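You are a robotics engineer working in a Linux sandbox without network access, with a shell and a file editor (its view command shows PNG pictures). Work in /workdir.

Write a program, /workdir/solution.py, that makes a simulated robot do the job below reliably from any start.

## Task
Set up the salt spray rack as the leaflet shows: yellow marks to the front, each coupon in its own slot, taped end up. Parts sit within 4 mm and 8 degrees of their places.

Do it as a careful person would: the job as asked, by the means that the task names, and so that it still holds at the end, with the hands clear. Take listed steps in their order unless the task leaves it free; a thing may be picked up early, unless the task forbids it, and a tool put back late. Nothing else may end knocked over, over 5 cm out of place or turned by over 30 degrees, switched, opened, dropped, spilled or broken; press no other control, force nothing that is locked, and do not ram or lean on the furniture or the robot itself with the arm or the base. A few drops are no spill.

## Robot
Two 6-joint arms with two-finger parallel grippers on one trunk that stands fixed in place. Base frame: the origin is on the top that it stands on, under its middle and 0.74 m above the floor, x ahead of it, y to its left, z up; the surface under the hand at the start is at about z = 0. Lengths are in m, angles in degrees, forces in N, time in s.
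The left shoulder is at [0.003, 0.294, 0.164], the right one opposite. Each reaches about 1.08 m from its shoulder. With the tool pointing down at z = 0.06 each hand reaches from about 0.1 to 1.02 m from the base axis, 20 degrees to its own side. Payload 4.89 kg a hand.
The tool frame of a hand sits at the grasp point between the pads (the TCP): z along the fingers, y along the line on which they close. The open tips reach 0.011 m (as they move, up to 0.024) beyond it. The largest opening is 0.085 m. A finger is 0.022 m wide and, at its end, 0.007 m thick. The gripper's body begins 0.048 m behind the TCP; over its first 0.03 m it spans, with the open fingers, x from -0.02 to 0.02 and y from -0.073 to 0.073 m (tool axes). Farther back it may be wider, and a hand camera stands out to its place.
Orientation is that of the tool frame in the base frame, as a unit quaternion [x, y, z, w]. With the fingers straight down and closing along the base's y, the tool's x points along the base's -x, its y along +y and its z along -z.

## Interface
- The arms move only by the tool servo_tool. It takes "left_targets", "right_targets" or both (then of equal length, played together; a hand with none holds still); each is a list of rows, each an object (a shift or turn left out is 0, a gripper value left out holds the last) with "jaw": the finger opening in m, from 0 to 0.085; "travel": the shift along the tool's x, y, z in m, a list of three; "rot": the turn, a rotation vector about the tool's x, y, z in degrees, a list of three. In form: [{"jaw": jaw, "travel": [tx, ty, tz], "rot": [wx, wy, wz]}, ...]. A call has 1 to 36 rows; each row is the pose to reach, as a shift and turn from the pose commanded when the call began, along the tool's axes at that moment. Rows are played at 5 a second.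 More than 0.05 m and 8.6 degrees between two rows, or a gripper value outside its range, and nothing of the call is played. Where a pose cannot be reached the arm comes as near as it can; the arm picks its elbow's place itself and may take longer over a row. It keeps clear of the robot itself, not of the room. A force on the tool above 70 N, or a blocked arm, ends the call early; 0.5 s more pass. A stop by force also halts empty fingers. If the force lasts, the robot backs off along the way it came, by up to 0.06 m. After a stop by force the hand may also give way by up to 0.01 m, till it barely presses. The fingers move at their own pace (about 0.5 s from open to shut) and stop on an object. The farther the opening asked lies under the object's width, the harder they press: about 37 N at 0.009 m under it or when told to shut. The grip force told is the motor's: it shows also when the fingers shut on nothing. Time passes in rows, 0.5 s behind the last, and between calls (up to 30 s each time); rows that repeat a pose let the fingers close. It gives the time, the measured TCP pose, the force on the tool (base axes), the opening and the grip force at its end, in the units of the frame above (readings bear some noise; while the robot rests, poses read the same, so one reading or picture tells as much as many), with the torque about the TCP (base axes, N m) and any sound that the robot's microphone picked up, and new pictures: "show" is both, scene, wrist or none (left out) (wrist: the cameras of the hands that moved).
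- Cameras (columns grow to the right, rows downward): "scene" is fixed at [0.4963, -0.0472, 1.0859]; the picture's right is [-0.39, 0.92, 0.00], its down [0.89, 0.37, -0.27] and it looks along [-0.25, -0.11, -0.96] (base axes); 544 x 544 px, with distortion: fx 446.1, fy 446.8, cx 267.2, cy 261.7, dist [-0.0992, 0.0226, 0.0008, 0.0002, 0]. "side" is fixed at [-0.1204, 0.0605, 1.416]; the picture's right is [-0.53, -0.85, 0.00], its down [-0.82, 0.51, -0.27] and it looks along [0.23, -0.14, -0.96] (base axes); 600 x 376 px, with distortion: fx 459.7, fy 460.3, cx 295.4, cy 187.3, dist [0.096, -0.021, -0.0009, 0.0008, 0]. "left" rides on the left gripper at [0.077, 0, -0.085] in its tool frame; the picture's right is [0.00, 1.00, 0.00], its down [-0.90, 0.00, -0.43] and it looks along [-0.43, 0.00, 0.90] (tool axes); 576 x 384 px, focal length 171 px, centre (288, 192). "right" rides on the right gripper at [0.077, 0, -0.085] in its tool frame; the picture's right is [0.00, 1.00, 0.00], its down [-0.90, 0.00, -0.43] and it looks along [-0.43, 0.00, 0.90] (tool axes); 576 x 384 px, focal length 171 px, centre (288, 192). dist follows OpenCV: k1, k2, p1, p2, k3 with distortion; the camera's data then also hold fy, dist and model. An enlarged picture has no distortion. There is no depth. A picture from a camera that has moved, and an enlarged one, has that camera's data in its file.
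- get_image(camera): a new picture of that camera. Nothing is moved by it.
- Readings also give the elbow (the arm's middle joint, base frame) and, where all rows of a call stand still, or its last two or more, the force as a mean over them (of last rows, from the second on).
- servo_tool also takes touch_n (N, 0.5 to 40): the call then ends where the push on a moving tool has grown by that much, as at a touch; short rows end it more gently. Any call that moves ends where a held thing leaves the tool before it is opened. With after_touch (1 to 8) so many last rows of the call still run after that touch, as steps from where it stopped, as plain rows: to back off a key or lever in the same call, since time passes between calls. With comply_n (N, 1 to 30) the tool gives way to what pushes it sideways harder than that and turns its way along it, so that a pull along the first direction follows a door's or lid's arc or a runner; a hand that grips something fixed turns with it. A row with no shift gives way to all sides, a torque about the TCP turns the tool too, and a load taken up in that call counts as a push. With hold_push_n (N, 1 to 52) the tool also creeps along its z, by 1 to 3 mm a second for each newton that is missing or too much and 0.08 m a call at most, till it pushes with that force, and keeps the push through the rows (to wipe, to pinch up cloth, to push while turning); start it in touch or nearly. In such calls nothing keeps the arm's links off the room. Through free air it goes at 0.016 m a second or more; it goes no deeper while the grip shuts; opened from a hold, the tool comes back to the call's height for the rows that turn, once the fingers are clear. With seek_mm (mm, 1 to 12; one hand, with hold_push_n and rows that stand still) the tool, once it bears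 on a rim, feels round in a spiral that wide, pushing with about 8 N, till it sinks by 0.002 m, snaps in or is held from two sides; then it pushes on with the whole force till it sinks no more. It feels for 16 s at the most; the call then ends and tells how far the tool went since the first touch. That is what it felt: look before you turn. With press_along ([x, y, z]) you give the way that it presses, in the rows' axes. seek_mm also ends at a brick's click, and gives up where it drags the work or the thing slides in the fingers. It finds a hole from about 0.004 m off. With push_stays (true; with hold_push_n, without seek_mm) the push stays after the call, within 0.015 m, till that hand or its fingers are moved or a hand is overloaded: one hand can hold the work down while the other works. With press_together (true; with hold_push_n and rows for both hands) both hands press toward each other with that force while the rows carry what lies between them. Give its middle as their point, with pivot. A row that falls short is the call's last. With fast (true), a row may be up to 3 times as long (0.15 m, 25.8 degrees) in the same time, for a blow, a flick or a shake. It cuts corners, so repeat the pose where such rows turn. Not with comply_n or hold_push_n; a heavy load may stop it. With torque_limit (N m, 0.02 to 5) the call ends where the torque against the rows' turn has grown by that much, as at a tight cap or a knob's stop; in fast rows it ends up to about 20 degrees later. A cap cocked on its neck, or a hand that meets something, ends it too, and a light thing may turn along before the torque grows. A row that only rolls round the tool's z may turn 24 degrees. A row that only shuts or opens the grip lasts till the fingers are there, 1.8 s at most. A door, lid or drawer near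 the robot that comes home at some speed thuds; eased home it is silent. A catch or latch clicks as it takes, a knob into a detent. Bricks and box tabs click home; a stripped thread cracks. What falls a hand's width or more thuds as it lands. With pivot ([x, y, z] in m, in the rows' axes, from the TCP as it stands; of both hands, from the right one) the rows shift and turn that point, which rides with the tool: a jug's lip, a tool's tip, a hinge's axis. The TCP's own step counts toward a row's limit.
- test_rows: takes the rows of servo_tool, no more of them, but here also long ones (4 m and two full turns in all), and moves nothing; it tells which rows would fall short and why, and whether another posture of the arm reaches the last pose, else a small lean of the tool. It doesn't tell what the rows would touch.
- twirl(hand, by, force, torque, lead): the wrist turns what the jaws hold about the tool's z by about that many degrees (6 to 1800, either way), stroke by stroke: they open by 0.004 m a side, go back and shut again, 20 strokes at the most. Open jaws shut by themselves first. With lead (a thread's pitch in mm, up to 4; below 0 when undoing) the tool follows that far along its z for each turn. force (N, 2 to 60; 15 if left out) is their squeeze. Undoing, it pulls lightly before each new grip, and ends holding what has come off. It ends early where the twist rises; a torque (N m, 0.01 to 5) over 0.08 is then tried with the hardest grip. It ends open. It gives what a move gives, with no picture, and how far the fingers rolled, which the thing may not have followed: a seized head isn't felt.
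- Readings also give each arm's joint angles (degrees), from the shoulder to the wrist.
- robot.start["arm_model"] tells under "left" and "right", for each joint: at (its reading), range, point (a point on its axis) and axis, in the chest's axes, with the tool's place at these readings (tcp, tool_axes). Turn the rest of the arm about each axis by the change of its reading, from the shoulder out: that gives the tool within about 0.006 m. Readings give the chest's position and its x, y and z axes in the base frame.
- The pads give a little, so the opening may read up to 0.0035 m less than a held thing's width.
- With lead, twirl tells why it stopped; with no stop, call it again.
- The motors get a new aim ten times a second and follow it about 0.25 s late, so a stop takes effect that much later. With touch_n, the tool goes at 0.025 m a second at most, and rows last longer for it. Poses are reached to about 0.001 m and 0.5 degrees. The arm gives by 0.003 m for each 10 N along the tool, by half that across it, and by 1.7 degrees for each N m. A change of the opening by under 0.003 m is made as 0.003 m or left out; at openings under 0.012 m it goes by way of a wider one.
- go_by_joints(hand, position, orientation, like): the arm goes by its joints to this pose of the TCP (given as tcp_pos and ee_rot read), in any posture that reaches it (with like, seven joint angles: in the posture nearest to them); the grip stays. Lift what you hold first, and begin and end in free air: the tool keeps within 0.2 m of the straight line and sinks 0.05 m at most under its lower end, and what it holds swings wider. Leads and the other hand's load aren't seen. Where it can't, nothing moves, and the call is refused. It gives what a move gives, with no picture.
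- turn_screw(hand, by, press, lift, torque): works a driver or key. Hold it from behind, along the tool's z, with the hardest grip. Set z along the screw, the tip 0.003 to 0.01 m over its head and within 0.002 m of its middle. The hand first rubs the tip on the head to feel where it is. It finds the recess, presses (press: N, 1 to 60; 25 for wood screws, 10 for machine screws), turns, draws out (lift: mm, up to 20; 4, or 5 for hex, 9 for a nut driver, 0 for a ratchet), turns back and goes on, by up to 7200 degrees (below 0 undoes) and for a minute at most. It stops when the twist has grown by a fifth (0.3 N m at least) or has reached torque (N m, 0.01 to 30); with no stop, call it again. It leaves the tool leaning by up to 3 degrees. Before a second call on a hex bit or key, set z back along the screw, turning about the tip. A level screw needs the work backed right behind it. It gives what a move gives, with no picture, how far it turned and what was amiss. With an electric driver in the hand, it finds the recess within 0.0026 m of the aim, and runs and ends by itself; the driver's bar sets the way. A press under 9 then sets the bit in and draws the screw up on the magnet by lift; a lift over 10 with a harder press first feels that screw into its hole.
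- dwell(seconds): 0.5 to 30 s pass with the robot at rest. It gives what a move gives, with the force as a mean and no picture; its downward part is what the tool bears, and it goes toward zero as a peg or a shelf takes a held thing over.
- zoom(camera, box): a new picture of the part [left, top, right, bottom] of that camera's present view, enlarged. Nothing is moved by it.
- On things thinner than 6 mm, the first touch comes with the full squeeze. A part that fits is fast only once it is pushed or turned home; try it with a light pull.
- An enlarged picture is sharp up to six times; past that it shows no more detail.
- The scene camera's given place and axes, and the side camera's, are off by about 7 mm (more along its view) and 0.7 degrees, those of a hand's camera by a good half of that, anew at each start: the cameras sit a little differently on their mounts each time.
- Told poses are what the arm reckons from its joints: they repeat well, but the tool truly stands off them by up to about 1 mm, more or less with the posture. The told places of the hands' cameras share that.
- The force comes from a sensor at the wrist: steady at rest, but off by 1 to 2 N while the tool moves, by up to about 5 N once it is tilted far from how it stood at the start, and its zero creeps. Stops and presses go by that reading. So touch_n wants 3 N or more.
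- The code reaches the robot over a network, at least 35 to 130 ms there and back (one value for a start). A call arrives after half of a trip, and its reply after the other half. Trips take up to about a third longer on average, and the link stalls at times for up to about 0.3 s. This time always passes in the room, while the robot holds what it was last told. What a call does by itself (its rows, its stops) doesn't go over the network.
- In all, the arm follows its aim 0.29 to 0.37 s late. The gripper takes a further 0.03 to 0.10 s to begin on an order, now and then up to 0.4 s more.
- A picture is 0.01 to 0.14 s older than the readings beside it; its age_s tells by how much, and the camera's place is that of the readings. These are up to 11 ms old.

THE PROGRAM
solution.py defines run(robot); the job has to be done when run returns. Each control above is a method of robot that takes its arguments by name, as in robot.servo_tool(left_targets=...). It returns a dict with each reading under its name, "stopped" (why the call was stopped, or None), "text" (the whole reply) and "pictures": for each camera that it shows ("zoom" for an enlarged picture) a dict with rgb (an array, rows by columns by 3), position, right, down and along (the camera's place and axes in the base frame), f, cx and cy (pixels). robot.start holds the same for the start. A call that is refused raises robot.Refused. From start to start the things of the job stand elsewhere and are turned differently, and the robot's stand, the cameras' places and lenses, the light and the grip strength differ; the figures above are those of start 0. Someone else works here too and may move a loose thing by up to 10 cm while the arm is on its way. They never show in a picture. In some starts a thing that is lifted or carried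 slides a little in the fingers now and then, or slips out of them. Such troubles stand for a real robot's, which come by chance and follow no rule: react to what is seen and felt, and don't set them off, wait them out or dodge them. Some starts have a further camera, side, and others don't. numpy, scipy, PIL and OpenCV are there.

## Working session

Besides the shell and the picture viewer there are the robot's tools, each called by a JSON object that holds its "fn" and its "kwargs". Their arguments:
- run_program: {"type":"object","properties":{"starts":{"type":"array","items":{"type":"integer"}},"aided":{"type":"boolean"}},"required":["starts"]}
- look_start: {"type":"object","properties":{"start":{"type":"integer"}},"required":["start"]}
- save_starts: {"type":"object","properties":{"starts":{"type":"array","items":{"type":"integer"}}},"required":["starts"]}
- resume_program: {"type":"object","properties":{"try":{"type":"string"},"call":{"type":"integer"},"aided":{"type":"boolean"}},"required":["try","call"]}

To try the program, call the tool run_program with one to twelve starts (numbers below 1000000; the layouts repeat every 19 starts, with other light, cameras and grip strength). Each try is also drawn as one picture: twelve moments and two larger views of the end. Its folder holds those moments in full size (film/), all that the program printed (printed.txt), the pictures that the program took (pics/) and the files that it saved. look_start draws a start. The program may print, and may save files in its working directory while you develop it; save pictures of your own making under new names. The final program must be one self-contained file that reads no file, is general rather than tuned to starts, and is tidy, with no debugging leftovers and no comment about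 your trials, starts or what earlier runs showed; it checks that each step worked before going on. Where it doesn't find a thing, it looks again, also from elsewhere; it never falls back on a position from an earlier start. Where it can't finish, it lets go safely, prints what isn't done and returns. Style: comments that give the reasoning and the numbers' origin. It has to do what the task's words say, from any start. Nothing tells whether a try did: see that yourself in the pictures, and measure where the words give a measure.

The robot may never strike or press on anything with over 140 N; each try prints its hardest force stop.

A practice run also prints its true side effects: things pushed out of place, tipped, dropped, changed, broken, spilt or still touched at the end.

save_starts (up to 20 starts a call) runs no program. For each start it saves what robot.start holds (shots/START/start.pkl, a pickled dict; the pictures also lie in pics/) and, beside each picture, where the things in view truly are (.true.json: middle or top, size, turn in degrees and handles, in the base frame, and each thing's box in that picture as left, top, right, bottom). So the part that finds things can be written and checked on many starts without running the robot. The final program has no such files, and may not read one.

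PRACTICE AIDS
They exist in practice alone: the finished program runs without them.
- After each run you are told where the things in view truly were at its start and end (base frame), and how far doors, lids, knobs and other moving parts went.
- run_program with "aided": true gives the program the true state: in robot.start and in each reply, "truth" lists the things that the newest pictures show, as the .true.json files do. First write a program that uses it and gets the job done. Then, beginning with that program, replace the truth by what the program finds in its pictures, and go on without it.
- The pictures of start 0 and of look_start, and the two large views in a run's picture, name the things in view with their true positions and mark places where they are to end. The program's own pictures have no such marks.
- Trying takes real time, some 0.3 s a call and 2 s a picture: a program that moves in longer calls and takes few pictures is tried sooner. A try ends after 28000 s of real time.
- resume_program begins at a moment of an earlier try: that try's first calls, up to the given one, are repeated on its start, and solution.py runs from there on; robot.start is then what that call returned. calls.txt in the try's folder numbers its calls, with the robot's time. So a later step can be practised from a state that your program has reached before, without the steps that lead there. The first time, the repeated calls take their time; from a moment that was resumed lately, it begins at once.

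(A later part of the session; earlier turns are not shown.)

{"fn": "run_program", "kwargs": {"starts": [3836,3808,7030,7033,7035,7037,7040,7041,7042,7047,7044,7038], "aided": true}}

```text
start 3836: the program ran to its end; ended at 1432 s after 639 calls; force stops 0; side effects: none; picture: runs/031_start3836/film.png
truly, at the start (base frame, m): salt rack base middle [0.171, 0.245, 0.017], turned 5.0 degrees; brass test coupon middle [0.426, 0.477, 0.042], turned -114.0 degrees; black test coupon middle [0.398, 0.579, 0.042], turned -114.0 degrees; red test coupon middle [0.393, 0.402, 0.042], turned -114.0 degrees; green test coupon middle [0.331, 0.429, 0.042], turned -114.0 degrees; nickel test coupon middle [0.46, 0.551, 0.042], turned -114.0 degrees; purple test coupon middle [0.364, 0.504, 0.042], turned -114.0 degrees; slotted comb middle [0.287, -0.24, 0.013], turned -101.0 degrees; fog collector middle [0.259, -0.01, 0.038], turned -143.0 degrees; fog funnel middle [0.137, 0.074, 0.036], turned -53.0 degrees; slotted comb middle [0.019, -0.116, 0.013], turned 135.0 degrees; fog collector middle [0.272, -0.114, 0.038], turned 41.0 degrees; fog funnel middle [0.315, 0.074, 0.036], turned 10.0 degrees; leaflet middle [0.6, 0.037, 0.133], turned -88.0 degrees; funnel rest middle [0.41, -0.16, 0.017], turned -90.0 degrees; coupon stand middle [0.395, 0.49, 0.01], turned -114.0 degrees
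truly, at the end (base frame, m): salt rack base middle [0.171, 0.245, 0.017], turned 5.0 degrees; brass test coupon middle [0.426, 0.477, 0.042], turned -114.0 degrees; black test coupon middle [0.365, 0.504, 0.042], turned -114.0 degrees; red test coupon middle [0.09, 0.323, 0.011], turned 95.0 degrees; green test coupon middle [0.331, 0.429, 0.042], turned -114.0 degrees; nickel test coupon middle [0.515, 0.355, 0.002], turned -45.0 degrees; purple test coupon middle [0.213, 0.289, 0.058], turned -175.0 degrees; slotted comb middle [0.215, 0.249, 0.031], turned 5.0 degrees; fog collector middle [0.259, -0.01, 0.038], turned -143.0 degrees; fog funnel middle [0.137, 0.074, 0.036], turned -53.0 degrees; slotted comb middle [0.128, 0.241, 0.031], turned 5.0 degrees; fog collector middle [0.272, -0.114, 0.038], turned 41.0 degrees; fog funnel middle [0.315, 0.074, 0.036], turned 10.0 degrees
Trouble: injected.
Trouble: there is no red that can be taken.
Trouble: there is no red that can be taken.
Trouble: there is no red that can be taken.
Trouble: there is no red that can be taken.
Trouble: there is no red that can be taken.
Trouble: there is no red that can be taken.
Trouble: there is no red that can be taken.
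Trouble: there is no red that can be taken.
Trouble: there is no red that can be taken.
Trouble: there is no red that can be taken.
Trouble: there is no red that can be taken.
Trouble: there is no red that can be taken.
Trouble: there is no red that can be taken.
Trouble: there is no red that can be taken.
Trouble: there is no red that can be taken.
Not in place: red, black, nickel, brass, green, collector, collector, funnel, funnel.

start 3808: the program ran to its end; ended at 1100 s after 607 calls; force stops 0; side effects: none; picture: runs/031_start3808/film.png
truly, at the start (base frame, m): salt rack base middle [0.208, 0.186, 0.017], turned -16.0 degrees; brass test coupon middle [0.295, 0.442, 0.042], turned -93.0 degrees; black test coupon middle [0.232, 0.528, 0.042], turned -93.0 degrees; red test coupon middle [0.29, 0.36, 0.042], turned -93.0 degrees; green test coupon middle [0.222, 0.364, 0.042], turned -93.0 degrees; nickel test coupon middle [0.3, 0.524, 0.042], turned -93.0 degrees; purple test coupon middle [0.227, 0.446, 0.042], turned -93.0 degrees; slotted comb middle [0.209, -0.037, 0.013], turned 173.0 degrees; fog collector middle [0.317, -0.043, 0.038], turned 5.0 degrees; fog funnel middle [0.057, -0.192, 0.036], turned -138.0 degrees; slotted comb middle [0.526, -0.153, 0.013], turned -39.0 degrees; fog collector middle [0.468, 0.147, 0.038], turned 110.0 degrees; fog funnel middle [0.399, -0.058, 0.036], turned 164.0 degrees; leaflet middle [0.613, 0.15, 0.133], turned -87.0 degrees; coupon stand middle [0.261, 0.444, 0.01], turned -93.0 degrees; funnel rest middle [0.41, -0.16, 0.017], turned -90.0 degrees
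truly, at the end (base frame, m): salt rack base middle [0.208, 0.186, 0.017], turned -16.0 degrees; brass test coupon middle [0.16, 0.179, 0.058], turned -16.0 degrees; black test coupon middle [0.169, 0.208, 0.058], turned -16.0 degrees; red test coupon middle [0.177, 0.237, 0.058], turned -16.0 degrees; green test coupon middle [0.244, 0.155, 0.058], turned 164.0 degrees; nickel test coupon middle [0.252, 0.184, 0.058], turned 164.0 degrees; purple test coupon middle [0.261, 0.212, 0.058], turned 164.0 degrees; slotted comb middle [0.166, 0.198, 0.031], turned -16.0 degrees; fog collector middle [0.087, 0.221, 0.056], turned 48.0 degrees; fog funnel middle [0.328, 0.151, 0.103], turned 135.0 degrees; slotted comb middle [0.25, 0.174, 0.031], turned -16.0 degrees; fog collector middle [0.328, 0.152, 0.056], turned 128.0 degrees; fog funnel middle [0.087, 0.222, 0.103], turned -118.0 degrees
Trouble: injected.
Trouble: injected.
Trouble: injected.
The rack is set up.

start 7030: the program ran to its end; ended at 1144 s after 640 calls; force stops 0; side effects: none; picture: runs/031_start7030/film.png
truly, at the start (base frame, m): salt rack base middle [0.234, -0.136, 0.017], turned -88.0 degrees; brass test coupon middle [0.189, 0.184, 0.042], turned -54.0 degrees; black test coupon middle [0.086, 0.21, 0.042], turned -54.0 degrees; red test coupon middle [0.237, 0.118, 0.042], turned -54.0 degrees; green test coupon middle [0.182, 0.078, 0.042], turned -54.0 degrees; nickel test coupon middle [0.141, 0.25, 0.042], turned -54.0 degrees; purple test coupon middle [0.134, 0.144, 0.042], turned -54.0 degrees; slotted comb middle [0.26, -0.638, 0.013], turned -72.0 degrees; fog collector middle [0.502, -0.52, 0.038], turned -63.0 degrees; fog funnel middle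 [0.383, -0.165, 0.036], turned 0.0 degrees; slotted comb middle [0.001, -0.135, 0.013], turned -27.0 degrees; fog collector middle [0.24, -0.415, 0.038], turned 141.0 degrees; leaflet middle [0.567, -0.088, 0.133], turned -90.0 degrees; funnel rest middle [0.36, -0.41, 0.017], turned -90.0 degrees
truly, at the end (base frame, m): salt rack base middle [0.234, -0.136, 0.017], turned -88.0 degrees; brass test coupon middle [0.213, -0.094, 0.058], turned -88.0 degrees; black test coupon middle [0.243, -0.092, 0.058], turned -88.0 degrees; red test coupon middle [0.273, -0.091, 0.058], turned -88.0 degrees; green test coupon middle [0.216, -0.181, 0.058], turned -87.0 degrees; nickel test coupon middle [0.246, -0.18, 0.058], turned -87.0 degrees; purple test coupon middle [0.276, -0.178, 0.058], turned -87.0 degrees; slotted comb middle [0.236, -0.18, 0.031], turned -87.0 degrees; fog collector middle [0.23, -0.011, 0.056], turned 16.0 degrees; fog funnel middle [0.239, -0.262, 0.103], turned -15.0 degrees; slotted comb middle [0.232, -0.093, 0.031], turned -88.0 degrees; fog collector middle [0.239, -0.262, 0.056], turned 158.0 degrees; fog funnel middle [0.23, -0.011, 0.103], turned -95.0 degrees; funnel rest middle [0.36, -0.41, 0.017], turned -90.0 degrees; leaflet middle [0.567, -0.088, 0.133], turned -90.0 degrees
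Trouble: injected.
Trouble: injected.
Trouble: injected.
Trouble: the collector has slipped out.
The rack is set up.

start 7033: the program ran to its end; ended at 2411 s after 1289 calls; force stops 0; side effects: none; picture: runs/031_start7033/film.png
truly, at the start (base frame, m): salt rack base middle [0.282, 0.061, 0.017], turned -86.0 degrees; brass test coupon middle [0.304, 0.381, 0.042], turned -93.0 degrees; black test coupon middle [0.241, 0.467, 0.042], turned -93.0 degrees; red test coupon middle [0.3, 0.3, 0.042], turned -93.0 degrees; green test coupon middle [0.232, 0.303, 0.042], turned -93.0 degrees; nickel test coupon middle [0.309, 0.463, 0.042], turned -93.0 degrees; purple test coupon middle [0.236, 0.385, 0.042], turned -93.0 degrees; slotted comb middle [0.422, -0.117, 0.013], turned -2.0 degrees; fog collector middle [0.247, -0.185, 0.038], turned -85.0 degrees; fog funnel middle [0.184, -0.26, 0.036], turned 3.0 degrees; slotted comb middle [0.4, -0.425, 0.013], turned 68.0 degrees; fog collector middle [0.298, -0.148, 0.038], turned 175.0 degrees; fog funnel middle [0.427, 0.094, 0.036], turned 2.0 degrees; leaflet middle [0.595, 0.068, 0.133], turned -90.0 degrees; funnel rest middle [0.41, -0.26, 0.017], turned -90.0 degrees; coupon stand middle [0.27, 0.383, 0.01], turned -93.0 degrees
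truly, at the end (base frame, m): salt rack base middle [0.282, 0.061, 0.017], turned -86.0 degrees; brass test coupon middle [0.259, 0.104, 0.058], turned -86.0 degrees; black test coupon middle [0.289, 0.106, 0.058], turned 94.0 degrees; red test coupon middle [0.319, 0.108, 0.058], turned -86.0 degrees; green test coupon middle [0.265, 0.015, 0.058], turned 94.0 degrees; nickel test coupon middle [0.295, 0.017, 0.058], turned -86.0 degrees; purple test coupon middle [0.325, 0.019, 0.058], turned -86.0 degrees; slotted comb middle [0.285, 0.017, 0.031], turned -86.0 degrees; fog collector middle [0.29, -0.064, 0.056], turned -72.0 degrees; fog funnel middle [0.29, -0.064, 0.103], turned 94.0 degrees; slotted comb middle [0.279, 0.105, 0.031], turned -86.0 degrees; fog collector middle [0.274, 0.185, 0.056], turned -152.0 degrees; fog funnel middle [0.274, 0.186, 0.103], turned 17.0 degrees
Trouble: injected.
Trouble: the red has slipped out.
Trouble: the jaws did not shut on the red as they should.
Trouble: injected.
Trouble: injected.
Trouble: the nickel is not between the fingers.
Trouble: injected.
Trouble: the green is not seen between the fingers.
The rack is set up.

start 7035: the program ran to its end; ended at 1792 s after 936 calls; force stops 0; side effects: none; picture: runs/031_start7035/film.png
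truly, at the start (base frame, m): salt rack base middle [0.264, 0.008, 0.017], turned -90.0 degrees; brass test coupon middle [0.285, 0.329, 0.042], turned -106.0 degrees; black test coupon middle [0.242, 0.427, 0.042], turned -106.0 degrees; red test coupon middle [0.263, 0.25, 0.042], turned -106.0 degrees; green test coupon middle [0.197, 0.269, 0.042], turned -106.0 degrees; nickel test coupon middle [0.307, 0.408, 0.042], turned -106.0 degrees; purple test coupon middle [0.22, 0.348, 0.042], turned -106.0 degrees; slotted comb middle [0.135, -0.028, 0.013], turned -12.0 degrees; fog collector middle [0.414, -0.485, 0.038], turned -130.0 degrees; fog funnel middle [0.428, 0.084, 0.036], turned -141.0 degrees; slotted comb middle [0.298, -0.349, 0.013], turned -95.0 degrees; fog collector middle [0.208, -0.516, 0.038], turned 129.0 degrees; fog funnel middle [0.395, -0.057, 0.036], turned 33.0 degrees; leaflet middle [0.594, 0.074, 0.133], turned -89.0 degrees; funnel rest middle [0.41, -0.31, 0.017], turned -90.0 degrees; coupon stand middle [0.252, 0.339, 0.01], turned -106.0 degrees
truly, at the end (base frame, m): salt rack base middle [0.264, 0.008, 0.017], turned -90.0 degrees; brass test coupon middle [0.244, 0.052, 0.058], turned -90.0 degrees; black test coupon middle [0.274, 0.051, 0.058], turned 90.0 degrees; red test coupon middle [0.304, 0.051, 0.058], turned -90.0 degrees; green test coupon middle [0.244, -0.036, 0.058], turned 90.0 degrees; nickel test coupon middle [0.274, -0.036, 0.058], turned 90.0 degrees; purple test coupon middle [0.304, -0.036, 0.058], turned -90.0 degrees; slotted comb middle [0.264, 0.051, 0.031], turned -90.0 degrees; fog collector middle [0.264, -0.117, 0.056], turned -56.0 degrees; fog funnel middle [0.264, -0.118, 0.103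], turned 83.0 degrees; slotted comb middle [0.263, -0.037, 0.031], turned -90.0 degrees; fog collector middle [0.264, 0.133, 0.056], turned 54.0 degrees; fog funnel middle [0.264, 0.133, 0.103], turned -120.0 degrees; funnel rest middle [0.41, -0.31, 0.017], turned -90.0 degrees; leaflet middle [0.594, 0.074, 0.133], turned -89.0 degrees; coupon stand middle [0.249, 0.339, 0.01], turned -106.0 degrees
Trouble: injected.
Trouble: injected.
Trouble: the purple does not fit in as it is held.
Trouble: the red has slipped out.
Trouble: injected.
Trouble: injected.
Trouble: injected.
Trouble: injected.
Trouble: injected.
Trouble: there is no way to the funnel.
The rack is set up.

start 7037: the program ran to its end; ended at 1168 s after 641 calls; force stops 0; side effects: none; picture: runs/031_start7037/film.png
truly, at the start (base frame, m): salt rack base middle [0.277, -0.037, 0.017], turned -179.0 degrees; brass test coupon middle [0.345, 0.202, 0.042], turned -52.0 degrees; black test coupon middle [0.241, 0.225, 0.042], turned -52.0 degrees; red test coupon middle [0.395, 0.137, 0.042], turned -52.0 degrees; green test coupon middle [0.341, 0.095, 0.042], turned -52.0 degrees; nickel test coupon middle [0.295, 0.267, 0.042], turned -52.0 degrees; purple test coupon middle [0.291, 0.16, 0.042], turned -52.0 degrees; slotted comb middle [0.299, -0.197, 0.013], turned -120.0 degrees; fog collector middle [0.288, -0.446, 0.038], turned 49.0 degrees; fog funnel middle [0.304, -0.549, 0.036], turned 22.0 degrees; slotted comb middle [0.048, -0.169, 0.013], turned 177.0 degrees; fog collector middle [0.315, -0.32, 0.038], turned -87.0 degrees; fog funnel middle [0.22, -0.313, 0.036], turned 50.0 degrees; leaflet middle [0.597, -0.091, 0.133], turned -98.0 degrees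; funnel rest middle [0.41, -0.36, 0.017], turned -90.0 degrees; coupon stand middle [0.318, 0.181, 0.01], turned -52.0 degrees
truly, at the end (base frame, m): salt rack base middle [0.277, -0.037, 0.017], turned -179.0 degrees; brass test coupon middle [0.322, -0.016, 0.058], turned -179.0 degrees; black test coupon middle [0.322, -0.046, 0.058], turned 1.0 degrees; red test coupon middle [0.323, -0.076, 0.058], turned -179.0 degrees; green test coupon middle [0.234, -0.018, 0.058], turned -179.0 degrees; nickel test coupon middle [0.234, -0.048, 0.058], turned -179.0 degrees; purple test coupon middle [0.235, -0.078, 0.058], turned -179.0 degrees; slotted comb middle [0.322, -0.035, 0.031], turned -179.0 degrees; fog collector middle [0.153, -0.04, 0.056], turned 79.0 degrees; fog funnel middle [0.153, -0.04, 0.103], turned 149.0 degrees; slotted comb middle [0.234, -0.037, 0.031], turned -179.0 degrees; fog collector middle [0.403, -0.035, 0.056], turned -57.0 degrees; fog funnel middle [0.402, -0.034, 0.103], turned 80.0 degrees
Trouble: injected.
Trouble: injected.
Trouble: injected.
Trouble: the jaws did not shut on the brass as they should.
Trouble: the brass has slipped out.
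The rack is set up.

start 7040: the program ran to its end; ended at 4982 s after 3018 calls; force stops 0; side effects: none; picture: runs/031_start7040/film.png
truly, at the start (base frame, m): salt rack base middle [0.266, 0.042, 0.017], turned -92.0 degrees; brass test coupon middle [0.394, 0.381, 0.042], turned -121.0 degrees; black test coupon middle [0.378, 0.486, 0.042], turned -121.0 degrees; red test coupon middle [0.351, 0.311, 0.042], turned -121.0 degrees; green test coupon middle [0.293, 0.346, 0.042], turned -121.0 degrees; nickel test coupon middle [0.436, 0.451, 0.042], turned -121.0 degrees; purple test coupon middle [0.335, 0.416, 0.042], turned -121.0 degrees; slotted comb middle [0.232, -0.183, 0.013], turned -109.0 degrees; fog collector middle [0.479, -0.247, 0.038], turned -167.0 degrees; fog funnel middle [0.408, -0.056, 0.036], turned 119.0 degrees; slotted comb middle [0.187, -0.338, 0.013], turned -109.0 degrees; fog collector middle [0.297, -0.27, 0.038], turned -142.0 degrees; fog funnel middle [0.399, -0.16, 0.036], turned -65.0 degrees; leaflet middle [0.596, 0.032, 0.133], turned -81.0 degrees; coupon stand middle [0.364, 0.399, 0.01], turned -121.0 degrees; funnel rest middle [0.411, -0.248, 0.017], turned -82.0 degrees
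truly, at the end (base frame, m): salt rack base middle [0.266, 0.042, 0.017], turned -92.0 degrees; brass test coupon middle [0.248, 0.087, 0.058], turned -92.0 degrees; black test coupon middle [0.278, 0.086, 0.058], turned -92.0 degrees; red test coupon middle [0.308, 0.085, 0.058], turned -92.0 degrees; green test coupon middle [0.245, -0.001, 0.058], turned -92.0 degrees; nickel test coupon middle [0.275, -0.002, 0.058], turned -92.0 degrees; purple test coupon middle [0.305, -0.002, 0.058], turned -92.0 degrees; slotted comb middle [0.264, -0.001, 0.031], turned -92.0 degrees; fog collector middle [0.27, 0.167, 0.056], turned -109.0 degrees; fog funnel middle [0.262, -0.084, 0.103], turned 134.0 degrees; slotted comb middle [0.267, 0.087, 0.031], turned -92.0 degrees; fog collector middle [0.261, -0.083, 0.056], turned -128.0 degrees; fog funnel middle [0.27, 0.167, 0.103], turned -35.0 degrees
Trouble: injected.
Trouble: injected.
Trouble: the black does not go in.
Trouble: the black does not go in.
Trouble: the black does not go in.
Trouble: the black does not go in.
Trouble: the black does not go in.
Trouble: the black does not go in.
Trouble: the black does not go in.
Trouble: the black does not go in.
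Trouble: the black is not seen between the fingers.
Trouble: the black is not seen between the fingers.
Trouble: there is no black that can be taken.
Trouble: the nickel does not go in.
Trouble: there is no black that can be taken.
Trouble: injected.
The rack is set up.

start 7041: the program ran to its end; ended at 1302 s after 714 calls; force stops 0; side effects: none; picture: runs/031_start7041/film.png
truly, at the start (base frame, m): salt rack base middle [0.267, -0.067, 0.017], turned -91.0 degrees; brass test coupon middle [0.392, 0.273, 0.042], turned -75.0 degrees; black test coupon middle [0.304, 0.334, 0.042], turned -75.0 degrees; red test coupon middle [0.413, 0.194, 0.042], turned -75.0 degrees; green test coupon middle [0.348, 0.176, 0.042], turned -75.0 degrees; nickel test coupon middle [0.37, 0.352, 0.042], turned -75.0 degrees; purple test coupon middle [0.326, 0.255, 0.042], turned -75.0 degrees; slotted comb middle [0.067, -0.177, 0.013], turned 174.0 degrees; fog collector middle [0.425, -0.232, 0.038], turned 124.0 degrees; fog funnel middle [0.422, 0.016, 0.036], turned 100.0 degrees; slotted comb middle [0.329, -0.547, 0.013], turned 112.0 degrees; fog collector middle [0.208, -0.442, 0.038], turned 92.0 degrees; fog funnel middle [0.554, -0.33, 0.036], turned 170.0 degrees; leaflet middle [0.591, -0.01, 0.133], turned -93.0 degrees; funnel rest middle [0.41, -0.36, 0.017], turned -90.0 degrees; coupon stand middle [0.359, 0.264, 0.01], turned -75.0 degrees
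truly, at the end (base frame, m): salt rack base middle [0.267, -0.067, 0.017], turned -91.0 degrees; brass test coupon middle [0.248, -0.023, 0.058], turned 89.0 degrees; black test coupon middle [0.278, -0.023, 0.058], turned -91.0 degrees; red test coupon middle [0.308, -0.023, 0.058], turned -91.0 degrees; green test coupon middle [0.247, -0.11, 0.058], turned -91.0 degrees; nickel test coupon middle [0.277, -0.111, 0.058], turned 89.0 degrees; purple test coupon middle [0.307, -0.112, 0.058], turned 89.0 degrees; slotted comb middle [0.266, -0.111, 0.031], turned -91.0 degrees; fog collector middle [0.266, -0.193, 0.056], turned 108.0 degrees; fog funnel middle [0.269, 0.057, 0.103], turned 78.0 degrees; slotted comb middle [0.268, -0.023, 0.031], turned -91.0 degrees; fog collector middle [0.269, 0.058, 0.056], turned 47.0 degrees; fog funnel middle [0.266, -0.193, 0.103], turned -160.0 degrees; coupon stand middle [0.359, 0.264, 0.01], turned -75.0 degrees
Trouble: injected.
Trouble: injected.
Trouble: injected.
Trouble: injected.
The rack is set up.

start 7042: the program ran to its end; ended at 1507 s after 803 calls; force stops 0; side effects: none; picture: runs/031_start7042/film.png
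truly, at the start (base frame, m): salt rack base middle [0.254, 0.025, 0.017], turned -89.0 degrees; brass test coupon middle [0.349, 0.354, 0.042], turned -77.0 degrees; black test coupon middle [0.264, 0.419, 0.042], turned -77.0 degrees; red test coupon middle [0.367, 0.274, 0.042], turned -77.0 degrees; green test coupon middle [0.301, 0.259, 0.042], turned -77.0 degrees; nickel test coupon middle [0.331, 0.434, 0.042], turned -77.0 degrees; purple test coupon middle [0.283, 0.339, 0.042], turned -77.0 degrees; slotted comb middle [0.253, -0.208, 0.013], turned 172.0 degrees; fog collector middle [0.137, -0.292, 0.038], turned -56.0 degrees; fog funnel middle [0.44, 0.051, 0.036], turned -42.0 degrees; slotted comb middle [0.43, -0.083, 0.013], turned -22.0 degrees; fog collector middle [0.27, -0.422, 0.038], turned -171.0 degrees; fog funnel middle [0.437, -0.383, 0.036], turned 124.0 degrees; leaflet middle [0.628, -0.001, 0.133], turned -89.0 degrees; funnel rest middle [0.41, -0.26, 0.017], turned -90.0 degrees; coupon stand middle [0.316, 0.346, 0.01], turned -77.0 degrees
truly, at the end (base frame, m): salt rack base middle [0.254, 0.025, 0.017], turned -89.0 degrees; brass test coupon middle [0.233, 0.069, 0.058], turned -89.0 degrees; black test coupon middle [0.263, 0.07, 0.058], turned -89.0 degrees; red test coupon middle [0.293, 0.071, 0.058], turned 91.0 degrees; green test coupon middle [0.236, -0.02, 0.058], turned -89.0 degrees; nickel test coupon middle [0.266, -0.019, 0.058], turned 91.0 degrees; purple test coupon middle [0.296, -0.019, 0.058], turned -89.0 degrees; slotted comb middle [0.253, 0.07, 0.031], turned -89.0 degrees; fog collector middle [0.252, 0.15, 0.056], turned -113.0 degrees; fog funnel middle [0.258, -0.099, 0.103], turned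 -72.0 degrees; slotted comb middle [0.255, -0.019, 0.031], turned -89.0 degrees; fog collector middle [0.258, -0.099, 0.056], turned -140.0 degrees; fog funnel middle [0.252, 0.15, 0.103], turned -176.0 degrees
Trouble: injected.
Trouble: injected.
Trouble: injected.
Trouble: injected.
Trouble: there is no black that can be taken.
Trouble: injected.
Trouble: injected.
The rack is set up.

start 7047: the program ran to its end; ended at 1666 s after 855 calls; force stops 0; side effects: none; picture: runs/031_start7047/film.png
truly, at the start (base frame, m): salt rack base middle [0.171, 0.245, 0.017], turned 5.0 degrees; brass test coupon middle [0.426, 0.477, 0.042], turned -114.0 degrees; black test coupon middle [0.398, 0.579, 0.042], turned -114.0 degrees; red test coupon middle [0.393, 0.402, 0.042], turned -114.0 degrees; green test coupon middle [0.331, 0.429, 0.042], turned -114.0 degrees; nickel test coupon middle [0.46, 0.551, 0.042], turned -114.0 degrees; purple test coupon middle [0.364, 0.504, 0.042], turned -114.0 degrees; slotted comb middle [0.287, -0.24, 0.013], turned -101.0 degrees; fog collector middle [0.259, -0.01, 0.038], turned -143.0 degrees; fog funnel middle [0.137, 0.074, 0.036], turned -53.0 degrees; slotted comb middle [0.019, -0.116, 0.013], turned 135.0 degrees; fog collector middle [0.272, -0.114, 0.038], turned 41.0 degrees; fog funnel middle [0.315, 0.074, 0.036], turned 10.0 degrees; leaflet middle [0.6, 0.037, 0.133], turned -88.0 degrees; funnel rest middle [0.41, -0.16, 0.017], turned -90.0 degrees; coupon stand middle [0.395, 0.49, 0.01], turned -114.0 degrees
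truly, at the end (base frame, m): salt rack base middle [0.171, 0.245, 0.017], turned 5.0 degrees; brass test coupon middle [0.129, 0.221, 0.058], turned -175.0 degrees; black test coupon middle [0.127, 0.251, 0.058], turned 5.0 degrees; red test coupon middle [0.124, 0.281, 0.058], turned -175.0 degrees; green test coupon middle [0.217, 0.229, 0.058], turned -175.0 degrees; nickel test coupon middle [0.213, 0.259, 0.058], turned -175.0 degrees; purple test coupon middle [0.211, 0.289, 0.058], turned -175.0 degrees; slotted comb middle [0.215, 0.249, 0.031], turned 5.0 degrees; fog collector middle [0.047, 0.235, 0.056], turned -93.0 degrees; fog funnel middle [0.031, -0.052, 0.017], turned 146.0 degrees; slotted comb middle [0.127, 0.241, 0.031], turned 5.0 degrees; fog collector middle [0.295, 0.256, 0.056], turned -164.0 degrees; fog funnel middle [0.296, 0.256, 0.103], turned 25.0 degrees
Trouble: injected.
Trouble: there is no comb that can be taken.
Trouble: injected.
Trouble: injected.
Trouble: there is no way to the funnel.
Trouble: there is no way to the funnel.
Trouble: there is no way to the funnel.
Trouble: there is no way to the funnel.
Trouble: there is no way to the funnel.
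Trouble: there is no way to the funnel.
Trouble: there is no way to the funnel.
Trouble: there is no way to the funnel.
Trouble: there is no way to the funnel.
Trouble: there is no way to the funnel.
Trouble: there is no way to the funnel.
Trouble: there is no way to the funnel.
Trouble: there is no way to the funnel.
Trouble: there is no way to the funnel.
Trouble: there is no way to the funnel.
Trouble: there is no way to the funnel.
Trouble: there is no way to the funnel.
Trouble: there is no way to the funnel.
Not in place: funnel.

start 7044: the program ran to its end; ended at 1986 s after 942 calls; force stops 0; side effects: none; picture: runs/031_start7044/film.png
truly, at the start (base frame, m): salt rack base middle [0.152, 0.186, 0.017], turned 4.0 degrees; brass test coupon middle [0.281, 0.452, 0.042], turned -84.0 degrees; black test coupon middle [0.205, 0.526, 0.042], turned -84.0 degrees; red test coupon middle [0.29, 0.37, 0.042], turned -84.0 degrees; green test coupon middle [0.222, 0.363, 0.042], turned -84.0 degrees; nickel test coupon middle [0.273, 0.533, 0.042], turned -84.0 degrees; purple test coupon middle [0.213, 0.445, 0.042], turned -84.0 degrees; slotted comb middle [0.149, -0.162, 0.013], turned -86.0 degrees; fog collector middle [0.233, -0.008, 0.038], turned -62.0 degrees; fog funnel middle [0.313, -0.255, 0.036], turned -74.0 degrees; slotted comb middle [0.379, -0.069, 0.013], turned 45.0 degrees; fog collector middle [0.418, -0.235, 0.038], turned -55.0 degrees; fog funnel middle [0.306, -0.402, 0.036], turned 114.0 degrees; leaflet middle [0.562, 0.089, 0.133], turned -91.0 degrees; coupon stand middle [0.247, 0.448, 0.01], turned -84.0 degrees; funnel rest middle [0.267, -0.202, 0.017], turned -85.0 degrees
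truly, at the end (base frame, m): salt rack base middle [0.152, 0.186, 0.017], turned 4.0 degrees; brass test coupon middle [0.109, 0.164, 0.058], turned 4.0 degrees; black test coupon middle [0.107, 0.194, 0.058], turned -176.0 degrees; red test coupon middle [0.105, 0.224, 0.058], turned -176.0 degrees; green test coupon middle [0.197, 0.169, 0.058], turned 4.0 degrees; nickel test coupon middle [0.196, 0.199, 0.058], turned -176.0 degrees; purple test coupon middle [0.193, 0.229, 0.058], turned -176.0 degrees; slotted comb middle [0.108, 0.184, 0.031], turned 4.0 degrees; fog collector middle [0.276, 0.194, 0.056], turned -58.0 degrees; fog funnel middle [0.276, 0.195, 0.103], turned -64.0 degrees; slotted comb middle [0.196, 0.189, 0.031], turned 4.0 degrees; fog collector middle [0.027, 0.178, 0.056], turned -96.0 degrees; fog funnel middle [0.027, 0.178, 0.103], turned -156.0 degrees
Trouble: injected.
Trouble: injected.
Trouble: injected.
Trouble: there is no black that can be taken.
Trouble: there is no black that can be taken.
Trouble: the left arm fell short.
Trouble: injected.
The rack is set up.

start 7038: the program ran to its end; ended at 2188 s after 1094 calls; force stops 0; side effects: none; picture: runs/031_start7038/film.png
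truly, at the start (base frame, m): salt rack base middle [0.208, 0.186, 0.017], turned -16.0 degrees; brass test coupon middle [0.295, 0.442, 0.042], turned -93.0 degrees; black test coupon middle [0.232, 0.528, 0.042], turned -93.0 degrees; red test coupon middle [0.29, 0.36, 0.042], turned -93.0 degrees; green test coupon middle [0.222, 0.364, 0.042], turned -93.0 degrees; nickel test coupon middle [0.3, 0.524, 0.042], turned -93.0 degrees; purple test coupon middle [0.227, 0.446, 0.042], turned -93.0 degrees; slotted comb middle [0.209, -0.037, 0.013], turned 173.0 degrees; fog collector middle [0.317, -0.043, 0.038], turned 5.0 degrees; fog funnel middle [0.057, -0.192, 0.036], turned -138.0 degrees; slotted comb middle [0.526, -0.153, 0.013], turned -39.0 degrees; fog collector middle [0.468, 0.147, 0.038], turned 110.0 degrees; fog funnel middle [0.399, -0.058, 0.036], turned 164.0 degrees; leaflet middle [0.613, 0.15, 0.133], turned -87.0 degrees; coupon stand middle [0.261, 0.444, 0.01], turned -93.0 degrees; funnel rest middle [0.41, -0.16, 0.017], turned -90.0 degrees
truly, at the end (base frame, m): salt rack base middle [0.208, 0.186, 0.017], turned -16.0 degrees; brass test coupon middle [0.16, 0.179, 0.058], turned -16.0 degrees; black test coupon middle [0.169, 0.208, 0.058], turned -16.0 degrees; red test coupon middle [0.177, 0.237, 0.058], turned -16.0 degrees; green test coupon middle [0.244, 0.155, 0.058], turned 164.0 degrees; nickel test coupon middle [0.253, 0.184, 0.058], turned 164.0 degrees; purple test coupon middle [0.262, 0.212, 0.058], turned -16.0 degrees; slotted comb middle [0.166, 0.198, 0.031], turned -16.0 degrees; fog collector middle [0.088, 0.22, 0.056], turned -77.0 degrees; fog funnel middle [0.328, 0.152, 0.103], turned -78.0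 degrees; slotted comb middle [0.25, 0.174, 0.031], turned -16.0 degrees; fog collector middle [0.328, 0.151, 0.056], turned 124.0 degrees; fog funnel middle [0.087, 0.22, 0.103], turned 33.0 degrees
Trouble: injected.
Trouble: injected.
Trouble: injected.
Trouble: there is no green that can be taken.
Trouble: there is no green that can be taken.
Trouble: injected.
Trouble: injected.
Trouble: there is no way to the funnel.
The rack is set up.
```

```bash
cd /workdir && ls && wc -l src/*.py && cat mk.sh an.sh lg.sh && ls -d */ | head -50
```

```text
E12r.pkl
aid1.py
an.sh
cal1.py
cal2.py
cal3.py
cal4.py
cal5.py
cal6.py
cal7.py
chk.py
chk2.py
chk3.py
chk4.py
col1.py
dbg1.py
dbg2.py
dbg3.py
dbg4.py
dev.py
devtail.py
drop.py
drops.pkl
ds.py
e1.py
e1fit.pkl
e2.py
e3.py
e4.py
e4b.py
e5.py
e6.py
ed.py
exp_common.py
f2.py
f3.py
f4.py
fake.py
fake2.py
fd.py
feas.py
fitdims.py
fs.py
gd.py
gs.py
gs2.py
hb.pkl
hb.py
hb2.py
hb3.py
hb4.py
lay.py
lc.pkl
lc.py
lf.py
lf2.py
lf3.py
lf4.py
lg.sh
looks_tmp.py
mk.sh
mont.py
nr.py
nr2.py
o1.txt
o2.txt
o3.txt
o_ds1.txt
o_fs0.txt
o_fs1.txt
paints.pkl
pf.py
pf2.py
pics
rb.pkl
rb.py
rb2.py
rb3.py
rp.py
runs
see.py
see2.py
shots
solution.py
src
src_old
src_v2
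src_v3
src_v4
src_v5
src_v6
src_v7
src_v8
start0
sv.py
t1.py
t10.py
t11.py
t12.py
t13.py
t14.py
t15.py
t16.py
t2.py
t20.py
t21.py
t22.py
t23.pkl
t23.py
t24.py
t25.py
t26.py
t27.py
t3.py
t4.py
t5.py
t6.py
t7.py
t8.py
t9.pkl
t9.py
tab.py
tables.pkl
tb.py
v
vd.py
wb.py
why.py
why2.py
   104 src/10_geom.py
    82 src/20_kin.py
   141 src/30_solids.py
    60 src/33_paints.py
    83 src/35_looks.py
   179 src/40_parts.py
    80 src/50_arms.py
   171 src/55_plan.py
   258 src/60_views.py
   106 src/65_search.py
   228 src/70_scene.py
   258 src/75_body.py
   234 src/80_planner.py
   464 src/90_job.py
  2448 total
#!/bin/bash
# mk.sh [extra files]: builds solution.py
cd /workdir && cat src/*.py "$@" > solution.py && python3 -c "import ast;ast.parse(open('solution.py').read())" && wc -l solution.py
#!/bin/bash
# an.sh RUN...: the unusual lines of logs
for r in "$@"; do echo "== $r"; grep -E "TROUBLE|STOP|HEARD|GONE|SLID|NOT |FAILED|REPLAN|DETOUR|ASIDE|TOUCH|NO ROUTE|search |witness|judge False|END|Error|insert (False|True short by (1[0-9]|[2-9][0-9]))" runs/$r/log.txt | sed 's/\[[0-9]*, [0-9]*, [0-9]*, [0-9]*, [0-9]*[0-9, ]*\]/[..]/; s/  */ /g' | cut -c1-${W:-125}; done
#!/bin/bash
# lg.sh run from to: the log without routine lines
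grep -v "refit -> .* ok" runs/$1/log.txt | sed 's/\[[0-9]*, [0-9]*, [0-9]*, [0-9]*, [0-9]*[0-9, ]*\]/[..]/' | awk -v a=${2:-0} -v b=${3:-99999} '$1+0>=a && $1+0<=b && $1 ~ /^[0-9]/' | cut -c1-${W:-150}
pics/
runs/
shots/
src/
src_old/
src_v2/
src_v3/
src_v4/
src_v5/
src_v6/
src_v7/
src_v8/
start0/
v/
```

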